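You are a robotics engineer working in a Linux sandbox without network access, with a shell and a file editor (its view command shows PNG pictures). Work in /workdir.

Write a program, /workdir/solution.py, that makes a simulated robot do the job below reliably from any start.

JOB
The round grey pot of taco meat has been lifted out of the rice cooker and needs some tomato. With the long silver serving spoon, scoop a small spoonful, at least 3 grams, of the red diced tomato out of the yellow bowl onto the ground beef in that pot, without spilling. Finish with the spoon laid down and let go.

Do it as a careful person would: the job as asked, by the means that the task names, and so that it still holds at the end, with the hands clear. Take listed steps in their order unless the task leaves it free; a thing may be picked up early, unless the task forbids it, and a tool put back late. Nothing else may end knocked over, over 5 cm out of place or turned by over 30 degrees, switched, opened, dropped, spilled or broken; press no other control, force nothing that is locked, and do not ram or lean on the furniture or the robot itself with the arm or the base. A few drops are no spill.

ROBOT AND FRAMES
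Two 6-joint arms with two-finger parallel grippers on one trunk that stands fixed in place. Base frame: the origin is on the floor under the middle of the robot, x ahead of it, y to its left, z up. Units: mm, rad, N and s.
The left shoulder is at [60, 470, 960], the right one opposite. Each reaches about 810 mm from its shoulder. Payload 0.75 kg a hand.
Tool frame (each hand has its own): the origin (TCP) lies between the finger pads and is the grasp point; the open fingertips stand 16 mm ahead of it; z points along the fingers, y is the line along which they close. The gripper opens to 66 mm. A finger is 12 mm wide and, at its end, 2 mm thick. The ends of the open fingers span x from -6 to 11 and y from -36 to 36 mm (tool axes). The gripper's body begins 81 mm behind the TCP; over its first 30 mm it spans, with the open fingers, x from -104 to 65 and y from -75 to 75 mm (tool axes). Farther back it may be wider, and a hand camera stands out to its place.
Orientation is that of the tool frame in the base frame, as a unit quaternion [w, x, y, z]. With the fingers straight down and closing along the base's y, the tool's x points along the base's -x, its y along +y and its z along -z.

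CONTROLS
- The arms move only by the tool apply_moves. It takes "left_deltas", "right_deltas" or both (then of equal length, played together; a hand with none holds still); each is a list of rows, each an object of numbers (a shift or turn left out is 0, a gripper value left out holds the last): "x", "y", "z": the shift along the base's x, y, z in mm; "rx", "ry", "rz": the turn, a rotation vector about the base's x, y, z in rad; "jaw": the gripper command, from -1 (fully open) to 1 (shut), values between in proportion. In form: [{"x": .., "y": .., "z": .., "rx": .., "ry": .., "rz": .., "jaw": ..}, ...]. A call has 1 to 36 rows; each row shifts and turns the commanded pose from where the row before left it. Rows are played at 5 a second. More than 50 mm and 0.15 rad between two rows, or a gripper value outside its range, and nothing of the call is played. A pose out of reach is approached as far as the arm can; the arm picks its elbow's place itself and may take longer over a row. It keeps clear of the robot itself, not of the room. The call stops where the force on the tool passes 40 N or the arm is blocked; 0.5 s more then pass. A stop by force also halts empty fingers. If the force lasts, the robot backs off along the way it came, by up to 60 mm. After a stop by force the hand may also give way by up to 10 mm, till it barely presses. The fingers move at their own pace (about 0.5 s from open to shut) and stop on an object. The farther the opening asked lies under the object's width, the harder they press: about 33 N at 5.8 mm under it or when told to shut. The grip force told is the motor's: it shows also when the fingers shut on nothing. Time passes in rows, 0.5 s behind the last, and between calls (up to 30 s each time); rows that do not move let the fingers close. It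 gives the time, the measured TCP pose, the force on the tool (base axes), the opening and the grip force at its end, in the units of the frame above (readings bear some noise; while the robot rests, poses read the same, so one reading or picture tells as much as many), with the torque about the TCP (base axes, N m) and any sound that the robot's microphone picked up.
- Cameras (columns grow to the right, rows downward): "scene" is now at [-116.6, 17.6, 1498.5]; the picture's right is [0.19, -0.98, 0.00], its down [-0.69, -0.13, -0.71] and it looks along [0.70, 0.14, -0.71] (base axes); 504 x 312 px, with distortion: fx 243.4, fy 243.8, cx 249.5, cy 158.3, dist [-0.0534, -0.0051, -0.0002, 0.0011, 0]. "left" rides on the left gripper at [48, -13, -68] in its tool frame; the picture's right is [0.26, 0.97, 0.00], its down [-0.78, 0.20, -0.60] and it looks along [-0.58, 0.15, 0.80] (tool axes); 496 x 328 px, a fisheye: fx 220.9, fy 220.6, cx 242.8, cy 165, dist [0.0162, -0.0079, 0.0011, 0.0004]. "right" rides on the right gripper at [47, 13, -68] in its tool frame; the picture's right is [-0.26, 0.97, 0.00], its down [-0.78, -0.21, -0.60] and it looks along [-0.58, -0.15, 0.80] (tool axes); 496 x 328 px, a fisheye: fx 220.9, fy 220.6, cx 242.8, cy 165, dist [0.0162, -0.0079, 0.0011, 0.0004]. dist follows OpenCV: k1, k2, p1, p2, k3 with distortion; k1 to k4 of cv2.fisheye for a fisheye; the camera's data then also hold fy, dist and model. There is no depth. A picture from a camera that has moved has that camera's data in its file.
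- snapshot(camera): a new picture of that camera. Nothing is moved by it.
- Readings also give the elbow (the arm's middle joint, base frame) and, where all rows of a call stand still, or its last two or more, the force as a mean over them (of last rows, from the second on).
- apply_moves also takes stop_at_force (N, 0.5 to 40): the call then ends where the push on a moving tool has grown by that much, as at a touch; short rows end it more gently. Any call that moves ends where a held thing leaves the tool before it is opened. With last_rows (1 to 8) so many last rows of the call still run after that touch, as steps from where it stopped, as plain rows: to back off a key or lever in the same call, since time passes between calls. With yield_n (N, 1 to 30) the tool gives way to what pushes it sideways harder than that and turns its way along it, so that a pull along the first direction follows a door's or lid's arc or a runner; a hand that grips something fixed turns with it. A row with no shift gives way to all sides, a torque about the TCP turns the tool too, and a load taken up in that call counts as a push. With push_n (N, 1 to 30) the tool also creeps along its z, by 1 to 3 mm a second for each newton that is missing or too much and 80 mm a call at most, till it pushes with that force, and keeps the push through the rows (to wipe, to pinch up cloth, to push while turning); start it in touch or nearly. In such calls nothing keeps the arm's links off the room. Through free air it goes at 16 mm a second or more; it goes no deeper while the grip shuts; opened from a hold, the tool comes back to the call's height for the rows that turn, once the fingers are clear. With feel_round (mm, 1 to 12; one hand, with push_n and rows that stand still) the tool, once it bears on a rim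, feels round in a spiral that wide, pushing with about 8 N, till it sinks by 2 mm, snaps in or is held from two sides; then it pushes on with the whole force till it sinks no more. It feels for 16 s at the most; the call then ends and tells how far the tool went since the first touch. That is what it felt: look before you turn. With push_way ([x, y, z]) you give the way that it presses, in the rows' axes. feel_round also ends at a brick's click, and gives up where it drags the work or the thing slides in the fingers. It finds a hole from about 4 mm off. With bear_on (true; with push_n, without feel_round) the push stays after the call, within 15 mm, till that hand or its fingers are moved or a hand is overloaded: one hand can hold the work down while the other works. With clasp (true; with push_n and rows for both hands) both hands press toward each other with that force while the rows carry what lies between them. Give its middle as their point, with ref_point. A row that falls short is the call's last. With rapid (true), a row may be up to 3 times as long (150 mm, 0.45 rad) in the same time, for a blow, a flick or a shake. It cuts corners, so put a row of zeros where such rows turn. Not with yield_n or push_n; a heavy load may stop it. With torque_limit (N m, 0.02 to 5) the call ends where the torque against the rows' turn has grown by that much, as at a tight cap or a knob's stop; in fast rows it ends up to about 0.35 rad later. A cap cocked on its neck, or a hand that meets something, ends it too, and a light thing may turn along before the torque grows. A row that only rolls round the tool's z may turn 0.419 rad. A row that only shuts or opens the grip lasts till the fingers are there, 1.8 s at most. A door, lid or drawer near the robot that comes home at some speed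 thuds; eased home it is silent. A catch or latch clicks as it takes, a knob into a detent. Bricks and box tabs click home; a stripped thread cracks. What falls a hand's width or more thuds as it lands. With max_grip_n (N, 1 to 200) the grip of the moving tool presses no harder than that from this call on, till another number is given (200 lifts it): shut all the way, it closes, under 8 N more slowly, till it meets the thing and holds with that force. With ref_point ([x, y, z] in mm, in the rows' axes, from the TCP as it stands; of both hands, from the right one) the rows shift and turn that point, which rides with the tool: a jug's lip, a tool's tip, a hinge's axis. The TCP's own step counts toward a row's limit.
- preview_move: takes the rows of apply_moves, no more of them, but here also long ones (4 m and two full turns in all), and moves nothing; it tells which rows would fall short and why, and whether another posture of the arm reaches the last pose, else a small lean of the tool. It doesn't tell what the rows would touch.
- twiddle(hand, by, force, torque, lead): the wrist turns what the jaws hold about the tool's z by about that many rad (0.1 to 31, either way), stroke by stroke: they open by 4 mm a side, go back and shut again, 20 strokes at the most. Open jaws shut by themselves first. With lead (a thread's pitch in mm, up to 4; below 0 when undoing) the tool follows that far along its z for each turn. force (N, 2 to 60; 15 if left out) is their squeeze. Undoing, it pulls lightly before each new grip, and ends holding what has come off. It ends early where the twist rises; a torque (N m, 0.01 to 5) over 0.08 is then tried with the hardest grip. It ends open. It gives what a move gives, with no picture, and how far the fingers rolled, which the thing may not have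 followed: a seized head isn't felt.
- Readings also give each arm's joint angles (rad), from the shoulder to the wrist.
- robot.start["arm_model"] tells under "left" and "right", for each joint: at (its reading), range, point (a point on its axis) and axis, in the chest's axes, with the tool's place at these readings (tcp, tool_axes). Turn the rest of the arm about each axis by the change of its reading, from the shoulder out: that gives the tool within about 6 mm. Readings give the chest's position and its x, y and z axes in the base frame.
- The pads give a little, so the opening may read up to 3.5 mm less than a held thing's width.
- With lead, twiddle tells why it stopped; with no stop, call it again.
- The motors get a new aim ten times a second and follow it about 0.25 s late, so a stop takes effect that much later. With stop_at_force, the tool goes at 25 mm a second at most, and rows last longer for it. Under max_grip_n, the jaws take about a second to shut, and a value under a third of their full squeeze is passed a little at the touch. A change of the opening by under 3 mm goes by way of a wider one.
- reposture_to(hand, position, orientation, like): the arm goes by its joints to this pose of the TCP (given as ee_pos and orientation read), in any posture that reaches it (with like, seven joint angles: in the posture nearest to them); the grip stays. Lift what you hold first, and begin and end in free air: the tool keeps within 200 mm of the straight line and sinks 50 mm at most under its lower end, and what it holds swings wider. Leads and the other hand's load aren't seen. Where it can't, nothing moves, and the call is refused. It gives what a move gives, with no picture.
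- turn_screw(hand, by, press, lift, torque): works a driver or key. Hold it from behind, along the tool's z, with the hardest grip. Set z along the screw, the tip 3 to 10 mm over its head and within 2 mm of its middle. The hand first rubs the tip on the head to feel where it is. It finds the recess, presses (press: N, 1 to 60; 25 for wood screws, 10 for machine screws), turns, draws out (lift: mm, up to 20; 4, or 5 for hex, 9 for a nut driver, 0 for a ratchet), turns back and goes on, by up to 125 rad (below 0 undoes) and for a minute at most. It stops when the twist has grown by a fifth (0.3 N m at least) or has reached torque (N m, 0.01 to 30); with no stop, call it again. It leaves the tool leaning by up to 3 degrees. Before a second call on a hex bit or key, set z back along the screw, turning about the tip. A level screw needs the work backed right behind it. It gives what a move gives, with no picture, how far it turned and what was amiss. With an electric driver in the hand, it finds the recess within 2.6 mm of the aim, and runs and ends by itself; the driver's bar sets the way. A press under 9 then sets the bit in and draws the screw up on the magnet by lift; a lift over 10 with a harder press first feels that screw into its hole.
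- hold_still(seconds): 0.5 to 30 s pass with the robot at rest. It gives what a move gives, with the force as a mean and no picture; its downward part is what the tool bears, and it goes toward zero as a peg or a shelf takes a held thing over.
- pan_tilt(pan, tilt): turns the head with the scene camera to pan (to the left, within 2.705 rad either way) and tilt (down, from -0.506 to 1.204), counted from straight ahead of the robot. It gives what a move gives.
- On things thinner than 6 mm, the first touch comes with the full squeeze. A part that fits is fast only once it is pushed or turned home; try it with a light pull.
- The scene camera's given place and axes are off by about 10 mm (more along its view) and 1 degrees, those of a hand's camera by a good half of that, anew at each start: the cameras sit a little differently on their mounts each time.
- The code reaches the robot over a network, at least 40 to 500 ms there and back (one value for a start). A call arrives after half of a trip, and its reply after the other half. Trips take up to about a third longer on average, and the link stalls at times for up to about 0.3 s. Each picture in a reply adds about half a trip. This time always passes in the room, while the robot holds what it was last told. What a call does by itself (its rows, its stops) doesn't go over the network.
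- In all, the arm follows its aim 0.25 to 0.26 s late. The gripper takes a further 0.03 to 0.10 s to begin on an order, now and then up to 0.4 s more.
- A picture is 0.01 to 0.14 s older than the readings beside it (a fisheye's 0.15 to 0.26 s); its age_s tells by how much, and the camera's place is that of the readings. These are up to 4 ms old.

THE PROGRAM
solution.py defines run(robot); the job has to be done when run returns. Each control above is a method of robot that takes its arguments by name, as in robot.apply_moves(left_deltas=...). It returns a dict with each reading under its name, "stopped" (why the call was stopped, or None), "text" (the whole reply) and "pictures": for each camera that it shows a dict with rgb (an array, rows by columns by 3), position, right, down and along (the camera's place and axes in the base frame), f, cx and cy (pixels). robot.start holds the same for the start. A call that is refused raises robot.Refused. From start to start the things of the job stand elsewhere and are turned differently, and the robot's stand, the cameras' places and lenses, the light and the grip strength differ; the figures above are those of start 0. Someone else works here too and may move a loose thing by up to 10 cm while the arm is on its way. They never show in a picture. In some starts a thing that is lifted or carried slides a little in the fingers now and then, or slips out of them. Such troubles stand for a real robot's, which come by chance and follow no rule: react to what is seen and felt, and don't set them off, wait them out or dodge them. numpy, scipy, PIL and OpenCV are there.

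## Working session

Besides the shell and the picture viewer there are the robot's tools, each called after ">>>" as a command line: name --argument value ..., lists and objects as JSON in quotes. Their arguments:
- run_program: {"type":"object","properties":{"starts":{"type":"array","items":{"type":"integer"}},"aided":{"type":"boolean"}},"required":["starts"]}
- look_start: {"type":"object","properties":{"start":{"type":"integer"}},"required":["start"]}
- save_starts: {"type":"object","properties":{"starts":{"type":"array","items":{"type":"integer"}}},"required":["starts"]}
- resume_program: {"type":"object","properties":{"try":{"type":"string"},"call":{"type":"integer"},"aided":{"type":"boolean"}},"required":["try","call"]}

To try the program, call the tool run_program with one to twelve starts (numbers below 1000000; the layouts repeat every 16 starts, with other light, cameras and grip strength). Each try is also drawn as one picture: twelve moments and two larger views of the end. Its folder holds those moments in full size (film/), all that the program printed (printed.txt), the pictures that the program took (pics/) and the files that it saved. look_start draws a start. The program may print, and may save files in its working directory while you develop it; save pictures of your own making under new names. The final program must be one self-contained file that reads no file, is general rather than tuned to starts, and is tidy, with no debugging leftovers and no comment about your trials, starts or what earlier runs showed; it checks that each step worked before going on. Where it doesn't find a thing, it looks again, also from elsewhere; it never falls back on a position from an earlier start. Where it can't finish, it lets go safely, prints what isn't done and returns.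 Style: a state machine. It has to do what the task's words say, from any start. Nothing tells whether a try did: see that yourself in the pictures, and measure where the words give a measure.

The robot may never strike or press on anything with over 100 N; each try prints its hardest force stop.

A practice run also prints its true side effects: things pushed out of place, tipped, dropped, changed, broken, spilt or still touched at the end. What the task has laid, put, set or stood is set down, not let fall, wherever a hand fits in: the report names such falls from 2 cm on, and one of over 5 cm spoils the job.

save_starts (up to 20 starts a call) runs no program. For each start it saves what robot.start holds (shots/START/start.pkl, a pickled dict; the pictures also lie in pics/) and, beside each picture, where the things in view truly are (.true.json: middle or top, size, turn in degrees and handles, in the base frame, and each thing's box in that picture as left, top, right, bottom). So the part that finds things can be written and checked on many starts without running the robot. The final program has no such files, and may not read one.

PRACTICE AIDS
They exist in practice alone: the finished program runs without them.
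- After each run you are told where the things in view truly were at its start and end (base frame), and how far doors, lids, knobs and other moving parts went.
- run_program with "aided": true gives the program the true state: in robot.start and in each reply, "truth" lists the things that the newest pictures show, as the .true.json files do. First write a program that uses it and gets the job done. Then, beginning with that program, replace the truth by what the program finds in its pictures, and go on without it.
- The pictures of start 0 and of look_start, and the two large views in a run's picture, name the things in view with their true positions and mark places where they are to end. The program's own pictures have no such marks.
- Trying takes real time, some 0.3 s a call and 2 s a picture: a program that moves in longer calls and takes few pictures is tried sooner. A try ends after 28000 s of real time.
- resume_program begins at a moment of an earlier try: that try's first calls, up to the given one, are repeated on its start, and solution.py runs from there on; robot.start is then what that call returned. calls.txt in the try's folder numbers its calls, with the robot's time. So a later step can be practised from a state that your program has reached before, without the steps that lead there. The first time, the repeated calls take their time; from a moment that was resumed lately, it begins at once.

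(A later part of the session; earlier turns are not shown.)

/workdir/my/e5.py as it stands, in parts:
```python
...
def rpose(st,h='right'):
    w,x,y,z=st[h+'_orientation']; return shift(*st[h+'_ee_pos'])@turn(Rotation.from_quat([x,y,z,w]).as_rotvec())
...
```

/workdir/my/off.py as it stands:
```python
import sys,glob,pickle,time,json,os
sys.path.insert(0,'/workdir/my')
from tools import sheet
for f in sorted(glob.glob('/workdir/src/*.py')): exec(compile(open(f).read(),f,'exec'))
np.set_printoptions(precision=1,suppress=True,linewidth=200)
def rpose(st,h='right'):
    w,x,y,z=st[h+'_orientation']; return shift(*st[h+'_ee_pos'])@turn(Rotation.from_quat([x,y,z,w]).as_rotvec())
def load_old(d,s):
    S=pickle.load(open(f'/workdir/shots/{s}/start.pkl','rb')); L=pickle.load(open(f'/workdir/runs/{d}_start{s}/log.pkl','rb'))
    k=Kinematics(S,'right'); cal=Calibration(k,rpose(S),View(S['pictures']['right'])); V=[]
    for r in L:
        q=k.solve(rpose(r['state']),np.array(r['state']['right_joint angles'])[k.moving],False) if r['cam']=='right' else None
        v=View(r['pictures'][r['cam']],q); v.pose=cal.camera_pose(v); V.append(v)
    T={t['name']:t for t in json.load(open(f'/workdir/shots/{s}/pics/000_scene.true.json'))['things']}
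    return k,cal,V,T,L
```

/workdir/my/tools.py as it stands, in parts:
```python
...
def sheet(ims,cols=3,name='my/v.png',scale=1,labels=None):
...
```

View /workdir/runs/009_start3/film.png

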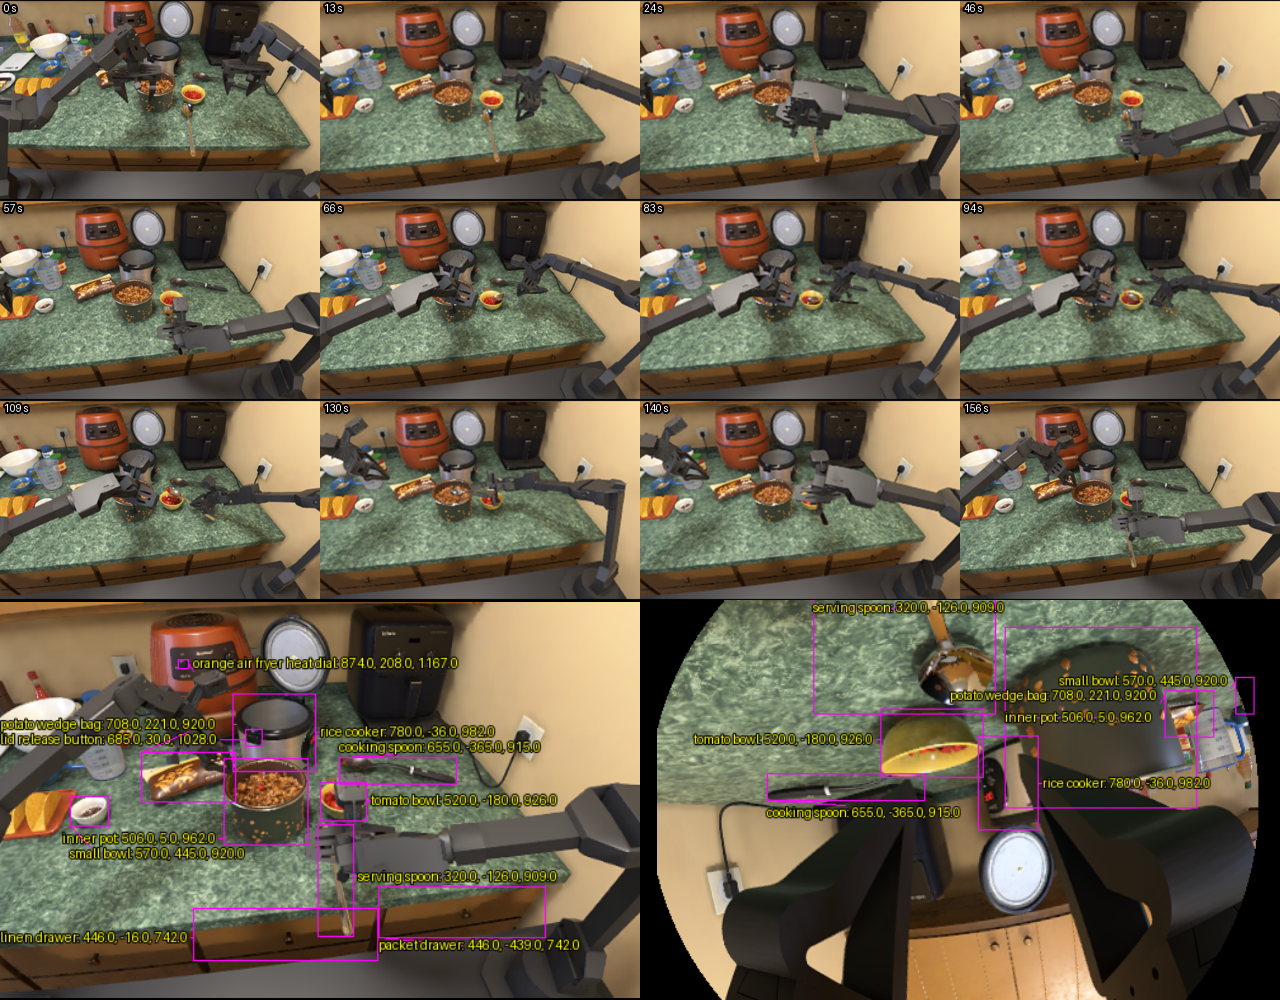

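```bash
cd /workdir && cat > my/lg.py <<'E'
from off import *
def load(d):
    L=pickle.load(open(f'/workdir/runs/{d}/log.pkl','rb')); return L
def pics(L,cam): return [(i,r['pictures'][cam]) for i,(n,k,r) in enumerate(L) if n=='snapshot' and k['camera']==cam]
def notes(L,key=None): return [(i,k) for i,(n,k,r) in enumerate(L) if n=='note' and (key is None or key in k)]
E
cd my && python -c "
from lg import *
for d in ['009_start0','009_start3']:
    L=load(d)
    for i,k in notes(L,'want'):
        j=max(j for j in range(i) if 'right_wrist_force' in L[j][2]); print(i,k['want'],k['got'],L[j][2]['right_wrist_force'],L[j][2]['right_opening'],L[j][2]['right_grip_force'])
P=pics(L,'left'); sheet([p['rgb'] for i,p in P],4,labels=[i for i,p in P])
"
```

```text
49 (5, 75, 25) [ 5.4 -1.4 73.2 25.3] [19.5, 5.2, 3.0] 9.6 33.1
51 (2, 45, 38) [ 1.   1.7 45.5 38. ] [-19.8, -7.8, -11.0] 9.6 33.1
54 (0, 26, 46) [ 0.2  0.9 25.  46.2] [5.2, 2.8, 6.3] 9.6 33.1
58 (2, 9, 46) [ 2.8 -0.8  8.4 46.1] [29.1, 11.0, 9.5] 9.6 32.4
62 (15, 7, 39) [13.8  0.   6.8 38.9] [22.5, 10.1, 6.2] 9.6 33.0
66 (30, 9, 31) [29.  -0.6  8.7 30.9] [20.8, 7.6, 3.4] 9.6 32.5
70 (38, 14, 26) [35.7 -0.4 10.9 26.2] [20.1, 7.1, 1.3] 9.6 33.2
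74 (43, 25, 20) [41.  -0.7 22.5 20.1] [19.9, 6.5, 0.2] 9.6 33.0
78 (46, 38, 12) [44.6 -0.7 35.7 12.2] [18.4, 5.5, -1.0] 9.6 33.4
82 (47, 50, 4) [47.5 -0.3 51.7  4. ] [17.5, 4.8, -3.8] 9.6 33.1
86 (47, 62, -4) [46.2 -1.8 62.  -4.2] [1.9, 0.5, 4.6] 9.6 32.8
90 (40, 80, -6) [40.1  2.1 80.5 -6.1] [16.9, 4.8, -4.1] 9.6 33.0
48 (5, 75, 25) [ 5.2  0.9 78.  24.6] [16.2, 4.6, 3.5] 9.7 30.0
50 (2, 45, 38) [ 2.2  1.1 42.7 38. ] [-12.3, -7.6, -7.2] 9.7 29.7
52 (0, 26, 46) [ 1.2  0.4 25.  45.9] [-13.9, -8.4, -7.6] 9.7 29.4
56 (2, 9, 46) [ 1.4 -0.5  9.9 46.2] [3.2, 1.9, 8.6] 9.7 29.5
60 (15, 7, 39) [14.1  0.4  8.9 39.1] [16.8, 9.3, 3.7] 9.7 29.4
64 (30, 9, 31) [27.4 -0.3 10.5 31.2] [16.4, 9.1, 2.9] 9.7 30.2
68 (38, 14, 26) [37.5  0.2 15.3 26.1] [14.8, 8.0, 1.5] 9.7 29.9
72 (43, 25, 20) [42.8 -1.4 27.3 19.8] [14.6, 7.8, 0.5] 9.7 29.9
76 (46, 38, 12) [44.6 -0.2 40.3 12. ] [15.1, 6.5, 0.0] 9.7 30.4
80 (47, 50, 4) [46.7 -0.3 51.1  4. ] [13.7, 4.3, -2.7] 9.7 29.4
84 (47, 62, -4) [46.2 -1.2 58.8 -3.9] [1.3, 2.7, 4.1] 9.7 29.1
88 (40, 80, -6) [40.6 -0.8 83.5 -6.5] [13.7, 5.6, -3.7] 9.7 30.1
```

View /workdir/my/v.png

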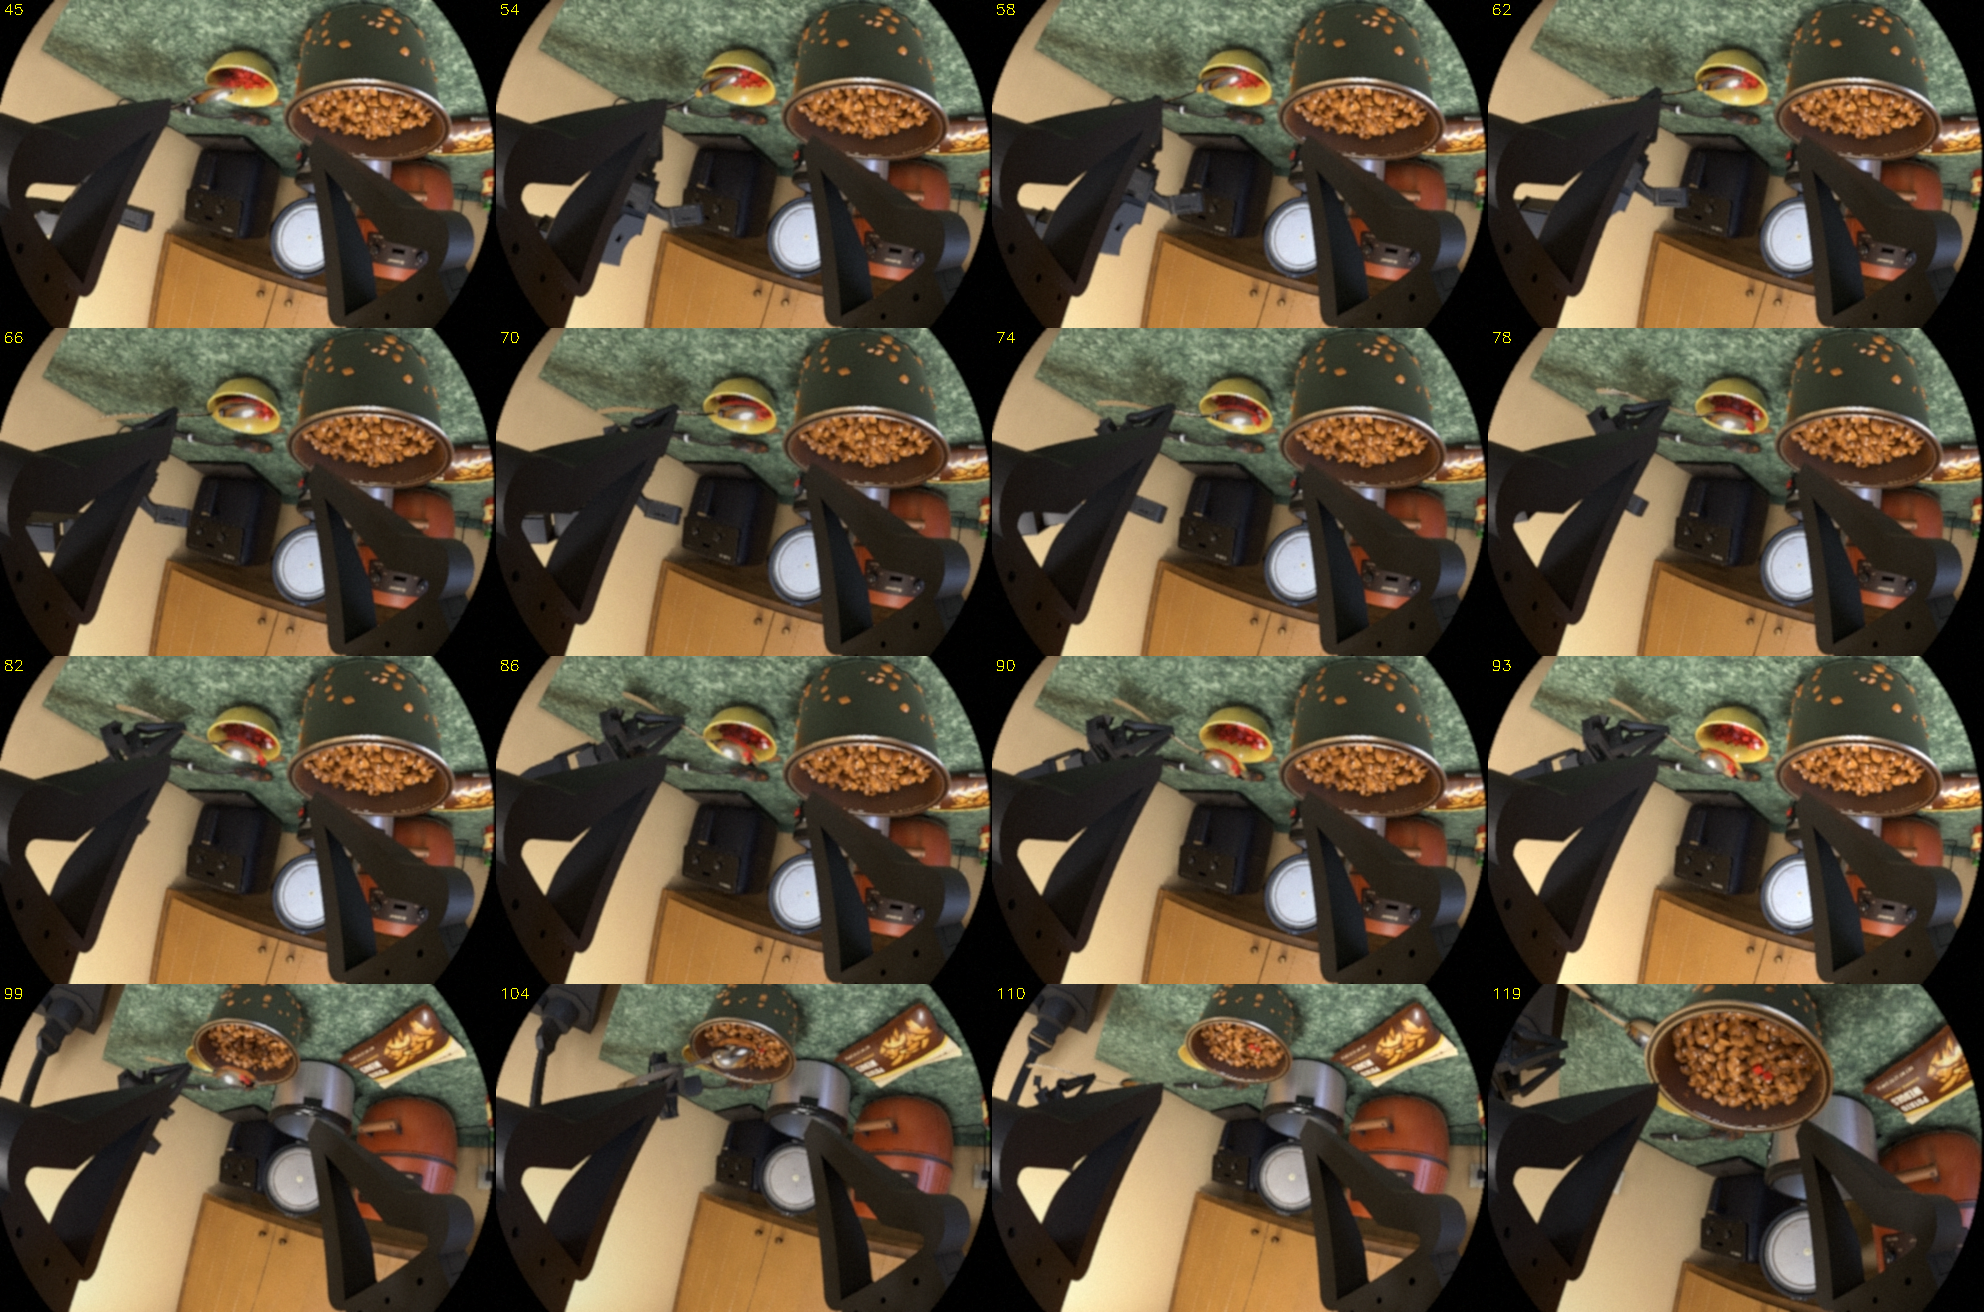

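```bash
cd /workdir/my && python -c "
from lg import *
I=[];lab=[]
for d in ['009_start3','009_start0']:
    L=load(d); P=pics(L,'left')
    for i,p in P[:12]:
        I.append(p['rgb'][30:130,170:300][::-1,::-1]); lab.append(i)
sheet(I,6,scale=2.5,labels=lab)
"
```

```text
(no output)
```

View /workdir/my/v.png

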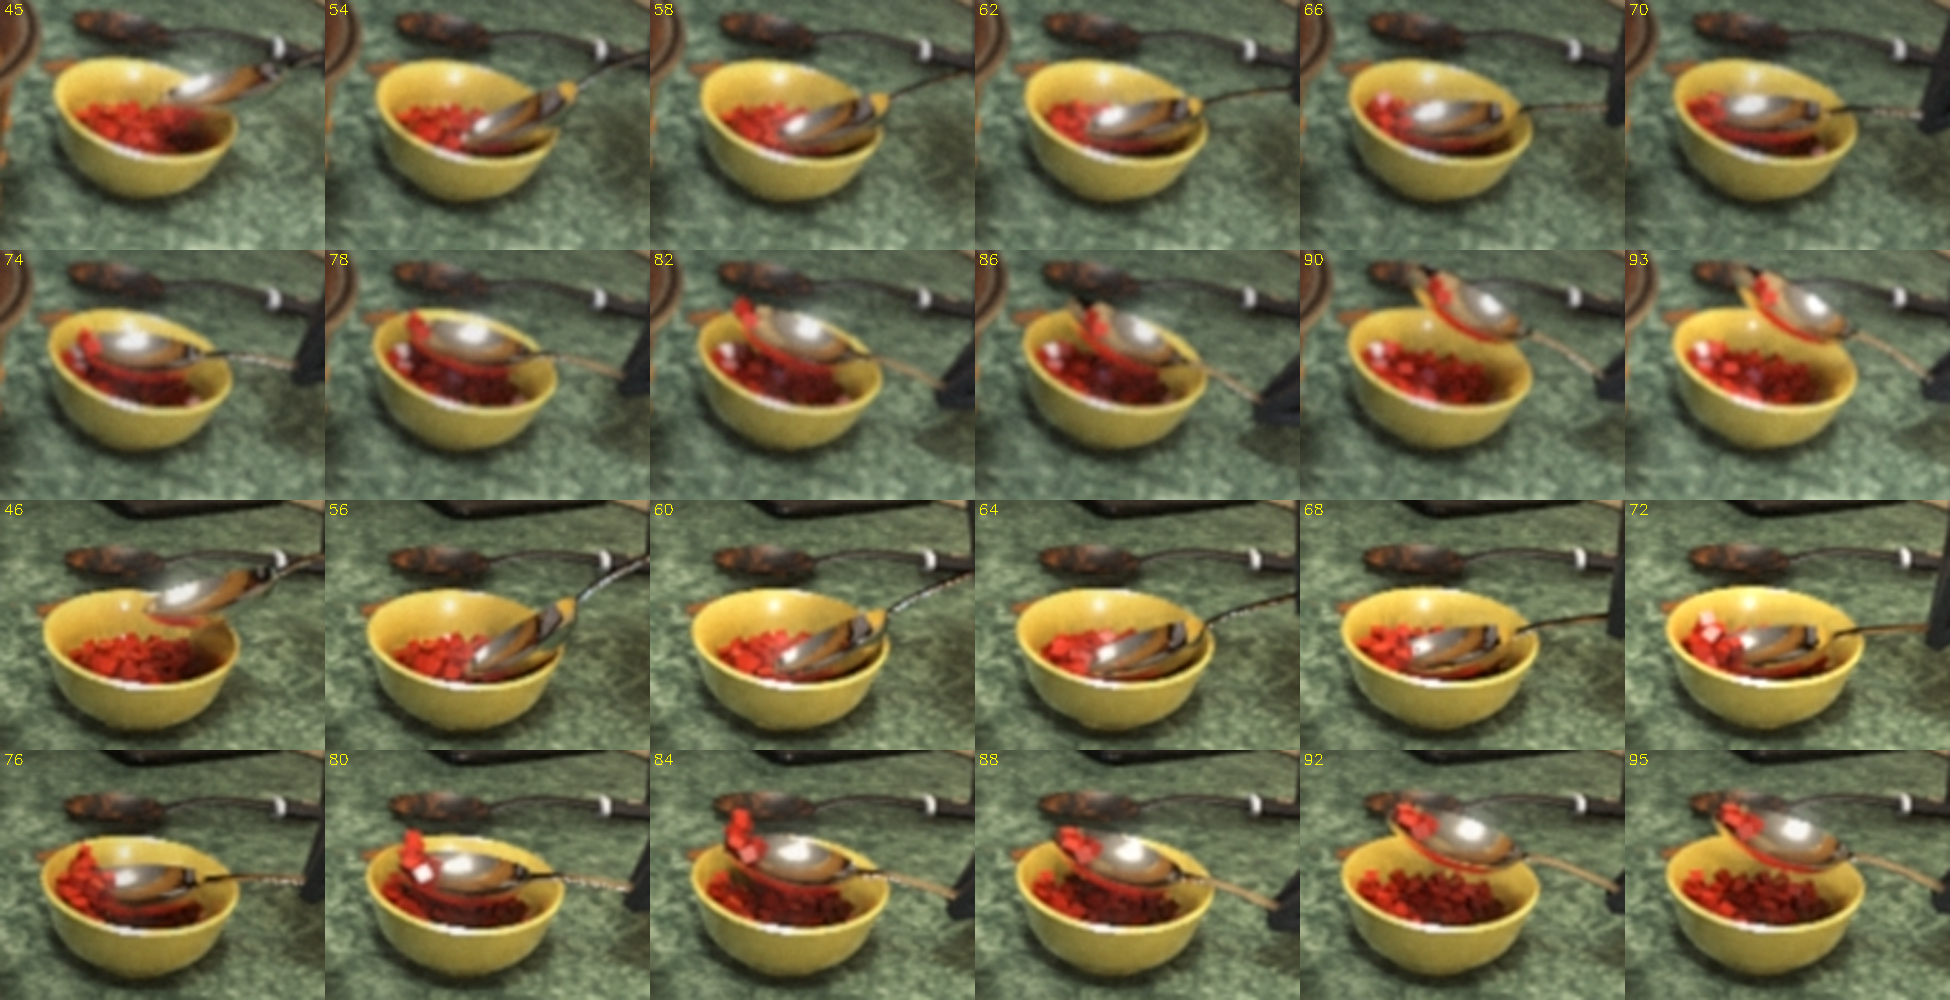

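```bash
cd /workdir/my && python -c "
from lg import *
I=[];lab=[]
for d in ['009_start3','009_start0']:
    L=load(d); P=pics(L,'right')
    for i,p in P[7:15]:
        I.append(p['rgb']); lab.append(i)
sheet(I,4,labels=lab)
"
```

```text
(no output)
```

View /workdir/my/v.png

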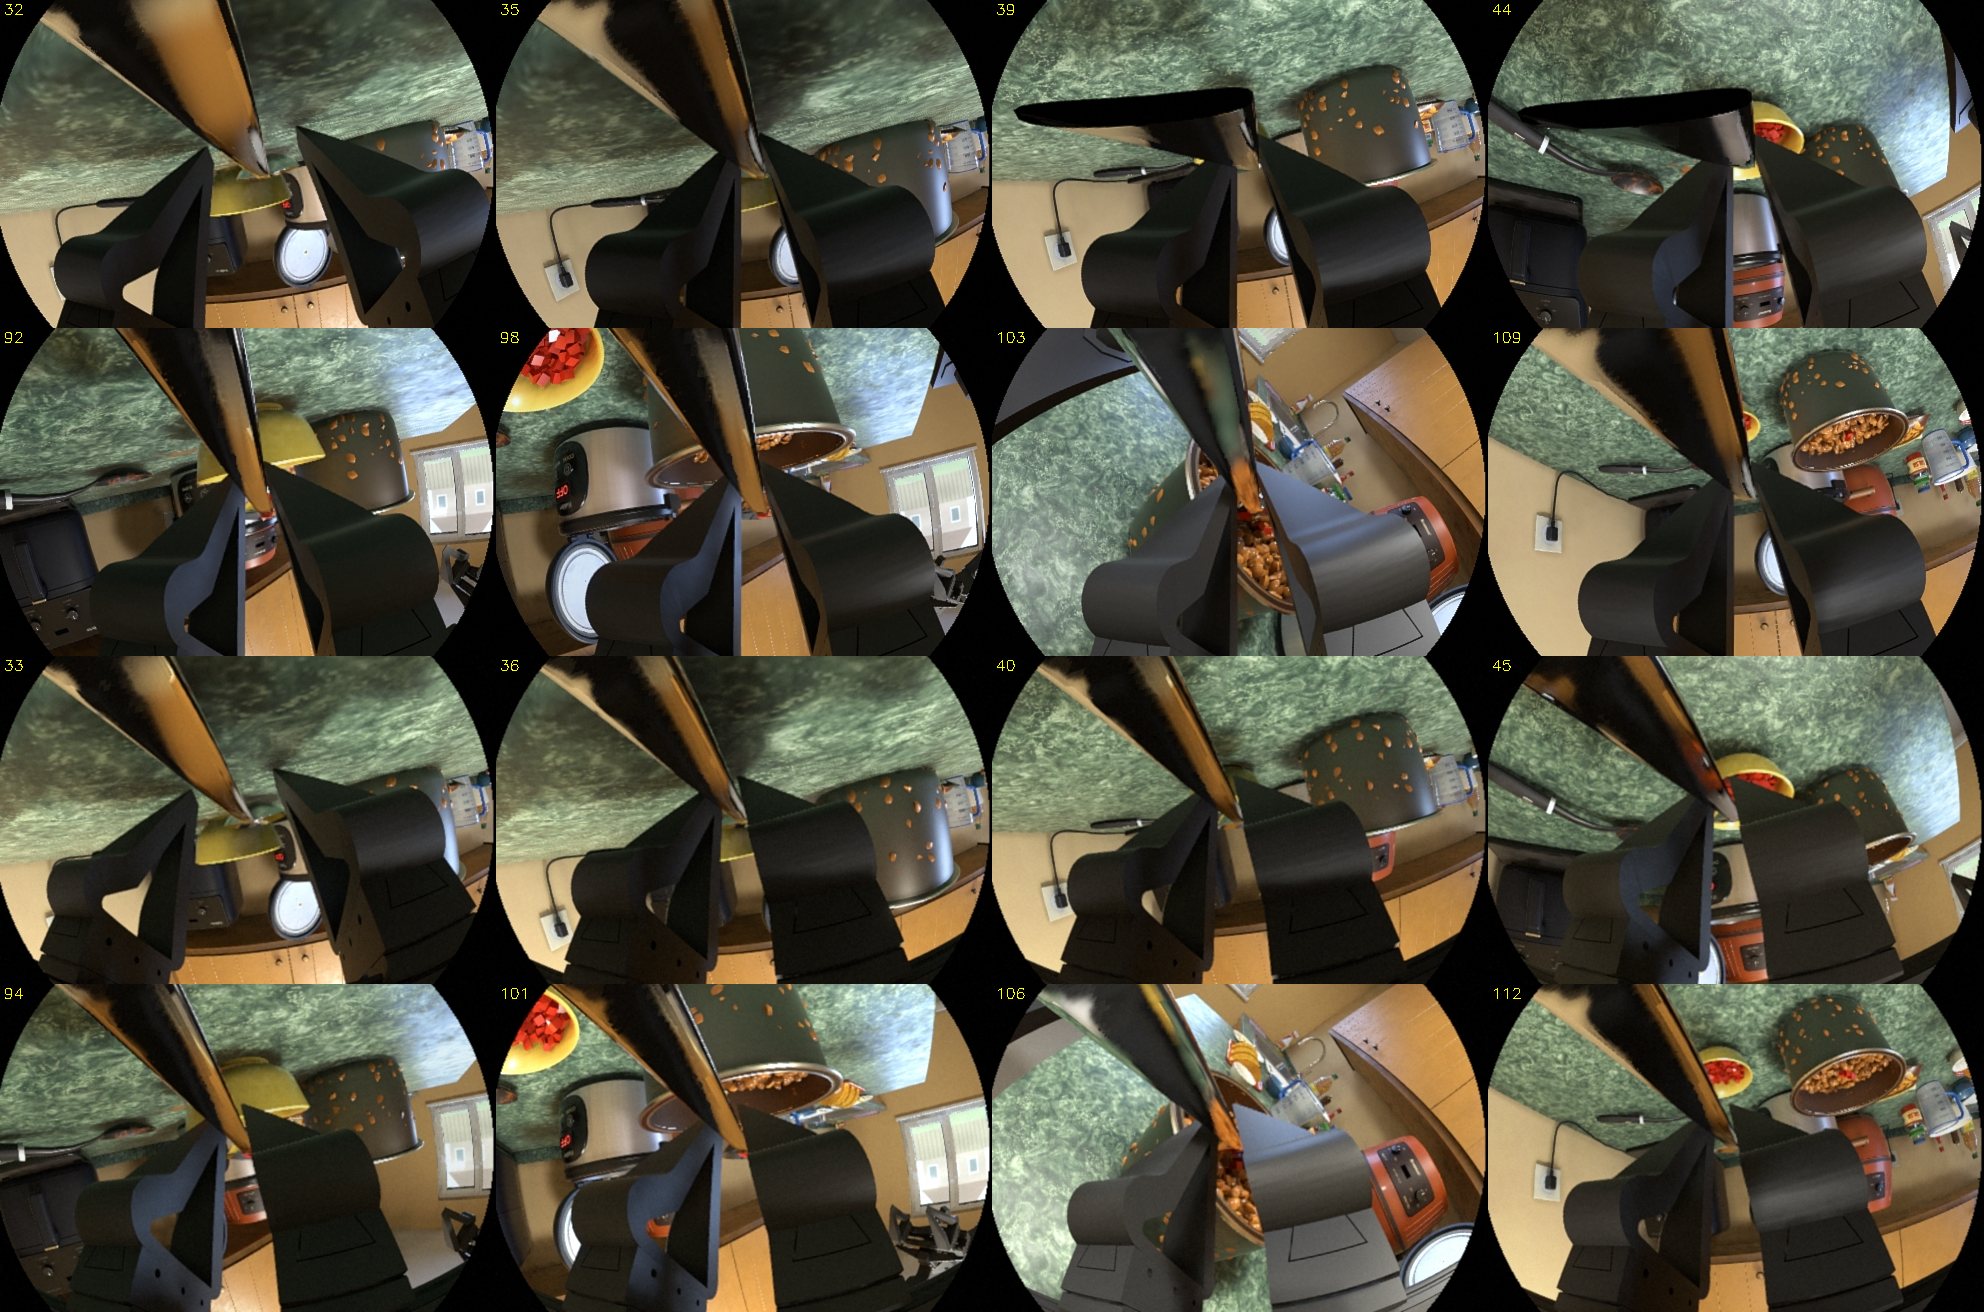

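```bash
cd /workdir/my && python -c "
from lg import *
for d in ['009_start3','009_start0']:
    L=load(d); last=None
    for i,(n,k,r) in enumerate(L):
        if 'right_ee_pos' in r: last=r
        for t in r.get('truth',[]) or []:
            if t['name']=='serving spoon' and n=='snapshot' and i>28:
                P=rpose(last); print(i,k.get('camera'),last['time_s'],P[:3,3],round(np.degrees(np.arcsin(-P[2,2])),1),{a:b for a,b in t.items() if a!='name'})
" | cut -c1-330
```

```text
32 right 48.1 [ 318.6 -125.3  922.4] 37.6 {'centre': [340.0, -143.0, 910.0], 'size': [268.0, 57.0, 21.0], 'yaw': 0.0, 'tilt': 0, 'foot_top_z': [898.0, 922.0], 'handles': [[302.0, -143.0, 909.0]]}
35 right 51.5 [ 319.8 -125.9  922.3] 37.4 {'centre': [341.0, -143.0, 910.0], 'size': [268.0, 57.0, 21.0], 'yaw': 1.0, 'tilt': 5, 'foot_top_z': [896.0, 924.0], 'handles': [[303.0, -144.0, 910.0]]}
39 right 56.2 [ 295.2 -127.3  996.5] 37.5 {'centre': [311.0, -143.0, 980.0], 'size': [268.0, 57.0, 21.0], 'yaw': 0.0, 'tilt': 10, 'foot_top_z': [948.0, 1013.0], 'handles': [[274.0, -142.0, 985.0]]}
40 scene 56.2 [ 295.2 -127.3  996.5] 37.5 {'centre': [311.0, -142.0, 981.0], 'size': [268.0, 57.0, 21.0], 'yaw': 0.0, 'tilt': 10, 'foot_top_z': [949.0, 1013.0], 'handles': [[274.0, -142.0, 986.0]]}
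44 right 65.1 [ 438.2 -279.  1033.7] 66.7 {'centre': [442.0, -275.0, 1023.0], 'size': [268.0, 57.0, 21.0], 'yaw': 52.0, 'tilt': 34, 'foot_top_z': [937.0, 1108.0], 'handles': [[422.0, -300.0, 1043.0]]}
45 left 65.1 [ 438.2 -279.  1033.7] 66.7 {'centre': [442.0, -275.0, 1023.0], 'size': [268.0, 57.0, 21.0], 'yaw': 52.0, 'tilt': 34, 'foot_top_z': [938.0, 1108.0], 'handles': [[422.0, -300.0, 1043.0]]}
46 scene 65.1 [ 438.2 -279.  1033.7] 66.7 {'centre': [442.0, -275.0, 1023.0], 'size': [268.0, 57.0, 21.0], 'yaw': 52.0, 'tilt': 34, 'foot_top_z': [938.0, 1108.0], 'handles': [[422.0, -300.0, 1043.0]]}
54 left 73.6 [ 455.8 -258.6 1031.8] 84.5 {'centre': [455.0, -259.0, 1018.0], 'size': [268.0, 57.0, 21.0], 'yaw': 51.0, 'tilt': 47, 'foot_top_z': [912.0, 1124.0], 'handles': [[438.0, -279.0, 1045.0]]}
58 left 77.2 [ 456.3 -258.6 1016.2] 84.6 {'centre': [456.0, -258.0, 1002.0], 'size': [268.0, 57.0, 21.0], 'yaw': 50.0, 'tilt': 41, 'foot_top_z': [906.0, 1099.0], 'handles': [[437.0, -281.0, 1026.0]]}
62 left 81.0 [ 455.4 -258.3 1002.1] 78.9 {'centre': [457.0, -257.0, 989.0], 'size': [268.0, 57.0, 21.0], 'yaw': 50.0, 'tilt': 32, 'foot_top_z': [908.0, 1071.0], 'handles': [[436.0, -282.0, 1009.0]]}
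66 left 84.7 [ 455.2 -256.9  986.5] 71.5 {'centre': [459.0, -255.0, 975.0], 'size': [268.0, 57.0, 21.0], 'yaw': 50.0, 'tilt': 24, 'foot_top_z': [908.0, 1041.0], 'handles': [[437.0, -281.0, 990.0]]}
70 left 88.1 [ 456.2 -253.1  979.4] 66.6 {'centre': [462.0, -250.0, 969.0], 'size': [268.0, 57.0, 21.0], 'yaw': 50.0, 'tilt': 19, 'foot_top_z': [913.0, 1024.0], 'handles': [[439.0, -278.0, 980.0]]}
74 left 91.5 [ 455.5 -254.4  975.6] 60.5 {'centre': [463.0, -251.0, 967.0], 'size': [268.0, 57.0, 21.0], 'yaw': 50.0, 'tilt': 13, 'foot_top_z': [924.0, 1009.0], 'handles': [[439.0, -279.0, 974.0]]}
78 left 95.2 [ 450.  -255.6  968.2] 53.0 {'centre': [460.0, -252.0, 961.0], 'size': [268.0, 57.0, 21.0], 'yaw': 50.0, 'tilt': 7, 'foot_top_z': [937.0, 986.0], 'handles': [[436.0, -281.0, 964.0]]}
82 left 99.0 [ 447.3 -255.4  956.6] 45.5 {'centre': [461.0, -251.0, 953.0], 'size': [268.0, 57.0, 21.0], 'yaw': 50.0, 'tilt': 5, 'foot_top_z': [933.0, 973.0], 'handles': [[437.0, -280.0, 950.0]]}
86 left 102.8 [ 443.8 -254.4  941.2] 38.3 {'centre': [461.0, -251.0, 941.0], 'size': [268.0, 57.0, 21.0], 'yaw': 50.0, 'tilt': 12, 'foot_top_z': [903.0, 980.0], 'handles': [[438.0, -279.0, 934.0]]}
90 left 106.5 [ 440.7 -258.   959.6] 35.7 {'centre': [458.0, -255.0, 961.0], 'size': [268.0, 57.0, 21.0], 'yaw': 50.0, 'tilt': 14, 'foot_top_z': [917.0, 1005.0], 'handles': [[435.0, -283.0, 951.0]]}
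92 right 108.2 [ 440.3 -258.2  959.4] 35.7 {'centre': [458.0, -255.0, 960.0], 'size': [268.0, 57.0, 21.0], 'yaw': 50.0, 'tilt': 14, 'foot_top_z': [917.0, 1004.0], 'handles': [[435.0, -283.0, 951.0]]}
93 left 108.2 [ 440.3 -258.2  959.4] 35.7 {'centre': [458.0, -255.0, 960.0], 'size': [268.0, 57.0, 21.0], 'yaw': 50.0, 'tilt': 14, 'foot_top_z': [917.0, 1004.0], 'handles': [[435.0, -283.0, 951.0]]}
94 scene 108.2 [ 440.3 -258.2  959.4] 35.7 {'centre': [458.0, -255.0, 960.0], 'size': [268.0, 57.0, 21.0], 'yaw': 50.0, 'tilt': 14, 'foot_top_z': [917.0, 1004.0], 'handles': [[435.0, -283.0, 951.0]]}
98 right 121.3 [ 438.7  -78.9 1054. ] 39.8 {'centre': [450.0, -76.0, 1049.0], 'size': [268.0, 57.0, 21.0], 'yaw': 58.0, 'tilt': 9, 'foot_top_z': [1019.0, 1078.0], 'handles': [[430.0, -107.0, 1043.0]]}
99 left 121.3 [ 438.7  -78.9 1054. ] 39.8 {'centre': [450.0, -76.0, 1049.0], 'size': [268.0, 57.0, 21.0], 'yaw': 58.0, 'tilt': 9, 'foot_top_z': [1019.0, 1078.0], 'handles': [[430.0, -107.0, 1043.0]]}
100 scene 121.3 [ 438.7  -78.9 1054. ] 39.8 {'centre': [450.0, -76.0, 1049.0], 'size': [268.0, 57.0, 21.0], 'yaw': 58.0, 'tilt': 9, 'foot_top_z': [1019.0, 1078.0], 'handles': [[430.0, -107.0, 1044.0]]}
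103 right 131.7 [ 423.7  -66.9 1045.8] 9.5 {'centre': [437.0, -64.0, 1060.0], 'size': [268.0, 57.0, 21.0], 'yaw': 50.0, 'tilt': 108, 'foot_top_z': [973.0, 1146.0], 'handles': [[415.0, -90.0, 1076.0]]}
104 left 131.7 [ 423.7  -66.9 1045.8] 9.5 {'centre': [437.0, -64.0, 1060.0], 'size': [268.0, 57.0, 21.0], 'yaw': 50.0, 'tilt': 108, 'foot_top_z': [973.0, 1146.0], 'handles': [[415.0, -90.0, 1076.0]]}
105 scene 131.7 [ 423.7  -66.9 1045.8] 9.5 {'centre': [437.0, -64.0, 1059.0], 'size': [268.0, 57.0, 21.0], 'yaw': 50.0, 'tilt': 108, 'foot_top_z': [973.0, 1146.0], 'handles': [[415.0, -90.0, 1076.0]]}
109 right 141.4 [ 304.6 -132.2 1135.8] 49.5 {'centre': [307.0, -141.0, 1117.0], 'size': [268.0, 57.0, 21.0], 'yaw': -1.0, 'tilt': 16, 'foot_top_z': [1069.0, 1164.0], 'handles': [[271.0, -141.0, 1126.0]]}
110 left 141.4 [ 304.6 -132.2 1135.8] 49.5 {'centre': [307.0, -141.0, 1117.0], 'size': [268.0, 57.0, 21.0], 'yaw': -1.0, 'tilt': 16, 'foot_top_z': [1069.0, 1164.0], 'handles': [[271.0, -141.0, 1127.0]]}
111 scene 141.4 [ 304.6 -132.2 1135.8] 49.5 {'centre': [307.0, -141.0, 1117.0], 'size': [268.0, 57.0, 21.0], 'yaw': -1.0, 'tilt': 16, 'foot_top_z': [1070.0, 1164.0], 'handles': [[271.0, -141.0, 1127.0]]}
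119 left 155.1 [ 312.8 -113.5 1028. ] 36.8 {'centre': [320.0, -126.0, 909.0], 'size': [268.0, 57.0, 21.0], 'yaw': 0.0, 'tilt': 1, 'foot_top_z': [895.0, 923.0], 'handles': [[283.0, -126.0, 907.0]]}
33 right 45.4 [ 427.3 -150.4  913.3] 41.2 {'centre': [440.0, -143.0, 910.0], 'size': [268.0, 57.0, 21.0], 'yaw': 0.0, 'tilt': 0, 'foot_top_z': [898.0, 922.0], 'handles': [[402.0, -143.0, 909.0]]}
36 right 48.5 [ 426.8 -149.9  913.3] 41.2 {'centre': [440.0, -142.0, 910.0], 'size': [268.0, 57.0, 21.0], 'yaw': 0.0, 'tilt': 1, 'foot_top_z': [898.0, 922.0], 'handles': [[402.0, -142.0, 909.0]]}
40 right 52.8 [ 403.7 -150.1  982.3] 42.2 {'centre': [417.0, -144.0, 979.0], 'size': [268.0, 57.0, 21.0], 'yaw': -1.0, 'tilt': 1, 'foot_top_z': [968.0, 991.0], 'handles': [[380.0, -143.0, 979.0]]}
41 scene 52.8 [ 403.7 -150.1  982.3] 42.2 {'centre': [417.0, -144.0, 980.0], 'size': [268.0, 57.0, 21.0], 'yaw': -1.0, 'tilt': 0, 'foot_top_z': [968.0, 991.0], 'handles': [[380.0, -143.0, 979.0]]}
45 right 61.2 [ 529.4 -273.4 1037.3] 63.1 {'centre': [534.0, -267.0, 1022.0], 'size': [268.0, 57.0, 21.0], 'yaw': 45.0, 'tilt': 28, 'foot_top_z': [949.0, 1095.0], 'handles': [[510.0, -291.0, 1039.0]]}
46 left 61.2 [ 529.4 -273.4 1037.3] 63.1 {'centre': [534.0, -267.0, 1022.0], 'size': [268.0, 57.0, 21.0], 'yaw': 45.0, 'tilt': 28, 'foot_top_z': [949.0, 1095.0], 'handles': [[510.0, -291.0, 1039.0]]}
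47 scene 61.2 [ 529.4 -273.4 1037.3] 63.1 {'centre': [534.0, -267.0, 1022.0], 'size': [268.0, 57.0, 21.0], 'yaw': 45.0, 'tilt': 28, 'foot_top_z': [949.0, 1095.0], 'handles': [[510.0, -291.0, 1039.0]]}
56 left 70.1 [ 544.6 -254.5 1031.8] 84.3 {'centre': [547.0, -252.0, 1017.0], 'size': [268.0, 57.0, 21.0], 'yaw': 45.0, 'tilt': 46, 'foot_top_z': [913.0, 1121.0], 'handles': [[528.0, -271.0, 1044.0]]}
60 left 73.6 [ 547.6 -253.1 1017.3] 84.0 {'centre': [550.0, -250.0, 1002.0], 'size': [268.0, 57.0, 21.0], 'yaw': 45.0, 'tilt': 41, 'foot_top_z': [907.0, 1098.0], 'handles': [[530.0, -270.0, 1027.0]]}
64 left 77.1 [ 546.7 -254.1 1002.6] 77.0 {'centre': [550.0, -250.0, 988.0], 'size': [268.0, 57.0, 21.0], 'yaw': 45.0, 'tilt': 34, 'foot_top_z': [904.0, 1071.0], 'handles': [[528.0, -272.0, 1008.0]]}
68 left 80.6 [ 549.5 -252.5  988.1] 69.1 {'centre': [554.0, -246.0, 973.0], 'size': [268.0, 57.0, 21.0], 'yaw': 45.0, 'tilt': 26, 'foot_top_z': [905.0, 1041.0], 'handles': [[530.0, -270.0, 989.0]]}
72 left 83.7 [ 551.  -252.6  979.9] 64.2 {'centre': [556.0, -245.0, 965.0], 'size': [268.0, 57.0, 21.0], 'yaw': 45.0, 'tilt': 21, 'foot_top_z': [907.0, 1023.0], 'handles': [[531.0, -270.0, 978.0]]}
76 left 86.8 [ 550.5 -253.9  977.4] 58.4 {'centre': [555.0, -245.0, 963.0], 'size': [268.0, 57.0, 21.0], 'yaw': 45.0, 'tilt': 15, 'foot_top_z': [918.0, 1008.0], 'handles': [[530.0, -270.0, 972.0]]}
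80 left 90.3 [ 550.4 -257.3  971.2] 50.3 {'centre': [555.0, -246.0, 958.0], 'size': [268.0, 57.0, 21.0], 'yaw': 45.0, 'tilt': 7, 'foot_top_z': [931.0, 985.0], 'handles': [[529.0, -272.0, 962.0]]}
84 left 93.9 [ 550.2 -259.2  965.6] 42.1 {'centre': [555.0, -245.0, 954.0], 'size': [268.0, 57.0, 21.0], 'yaw': 45.0, 'tilt': 2, 'foot_top_z': [939.0, 968.0], 'handles': [[528.0, -271.0, 952.0]]}
88 left 97.4 [ 552.1 -262.7  955.2] 34.0 {'centre': [556.0, -245.0, 945.0], 'size': [268.0, 57.0, 21.0], 'yaw': 45.0, 'tilt': 7, 'foot_top_z': [917.0, 973.0], 'handles': [[530.0, -272.0, 940.0]]}
92 left 100.7 [ 546.2 -264.8  969.4] 32.1 {'centre': [550.0, -247.0, 959.0], 'size': [268.0, 57.0, 21.0], 'yaw': 46.0, 'tilt': 9, 'foot_top_z': [927.0, 991.0], 'handles': [[524.0, -274.0, 953.0]]}
94 right 102.2 [ 545.9 -264.9  969.5] 32.1 {'centre': [549.0, -247.0, 959.0], 'size': [268.0, 57.0, 21.0], 'yaw': 46.0, 'tilt': 9, 'foot_top_z': [927.0, 991.0], 'handles': [[524.0, -274.0, 953.0]]}
95 left 102.2 [ 545.9 -264.9  969.5] 32.1 {'centre': [549.0, -247.0, 959.0], 'size': [268.0, 57.0, 21.0], 'yaw': 46.0, 'tilt': 9, 'foot_top_z': [927.0, 991.0], 'handles': [[524.0, -274.0, 953.0]]}
96 scene 102.2 [ 545.9 -264.9  969.5] 32.1 {'centre': [549.0, -247.0, 959.0], 'size': [268.0, 57.0, 21.0], 'yaw': 46.0, 'tilt': 9, 'foot_top_z': [927.0, 991.0], 'handles': [[523.0, -274.0, 953.0]]}
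101 right 116.0 [ 530.7  -72.7 1062.9] 37.2 {'centre': [535.0, -59.0, 1052.0], 'size': [268.0, 57.0, 21.0], 'yaw': 53.0, 'tilt': 4, 'foot_top_z': [1031.0, 1072.0], 'handles': [[512.0, -88.0, 1049.0]]}
102 left 116.0 [ 530.7  -72.7 1062.9] 37.2 {'centre': [535.0, -59.0, 1052.0], 'size': [268.0, 57.0, 21.0], 'yaw': 53.0, 'tilt': 4, 'foot_top_z': [1031.0, 1072.0], 'handles': [[512.0, -88.0, 1049.0]]}
103 scene 116.0 [ 530.7  -72.7 1062.9] 37.2 {'centre': [535.0, -58.0, 1052.0], 'size': [268.0, 57.0, 21.0], 'yaw': 53.0, 'tilt': 4, 'foot_top_z': [1031.0, 1072.0], 'handles': [[512.0, -88.0, 1049.0]]}
106 right 125.7 [ 535.5  -68.7 1066.2] 3.9 {'centre': [528.0, -47.0, 1056.0], 'size': [268.0, 57.0, 21.0], 'yaw': 50.0, 'tilt': 111, 'foot_top_z': [976.0, 1137.0], 'handles': [[505.0, -73.0, 1071.0]]}
107 left 125.7 [ 535.5  -68.7 1066.2] 3.9 {'centre': [528.0, -47.0, 1057.0], 'size': [268.0, 57.0, 21.0], 'yaw': 50.0, 'tilt': 111, 'foot_top_z': [976.0, 1137.0], 'handles': [[505.0, -73.0, 1071.0]]}
108 scene 125.7 [ 535.5  -68.7 1066.2] 3.9 {'centre': [528.0, -47.0, 1057.0], 'size': [268.0, 57.0, 21.0], 'yaw': 50.0, 'tilt': 111, 'foot_top_z': [977.0, 1137.0], 'handles': [[505.0, -73.0, 1071.0]]}
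112 right 134.5 [ 400.9 -143.2 1131.9] 55.2 {'centre': [411.0, -142.0, 1125.0], 'size': [268.0, 57.0, 21.0], 'yaw': 0.0, 'tilt': 14, 'foot_top_z': [1081.0, 1168.0], 'handles': [[374.0, -142.0, 1133.0]]}
113 left 134.5 [ 400.9 -143.2 1131.9] 55.2 {'centre': [411.0, -142.0, 1125.0], 'size': [268.0, 57.0, 21.0], 'yaw': 0.0, 'tilt': 14, 'foot_top_z': [1081.0, 1168.0], 'handles': [[374.0, -142.0, 1133.0]]}
114 scene 134.5 [ 400.9 -143.2 1131.9] 55.2 {'centre': [411.0, -142.0, 1125.0], 'size': [268.0, 57.0, 21.0], 'yaw': 0.0, 'tilt': 14, 'foot_top_z': [1081.0, 1168.0], 'handles': [[374.0, -142.0, 1133.0]]}
```

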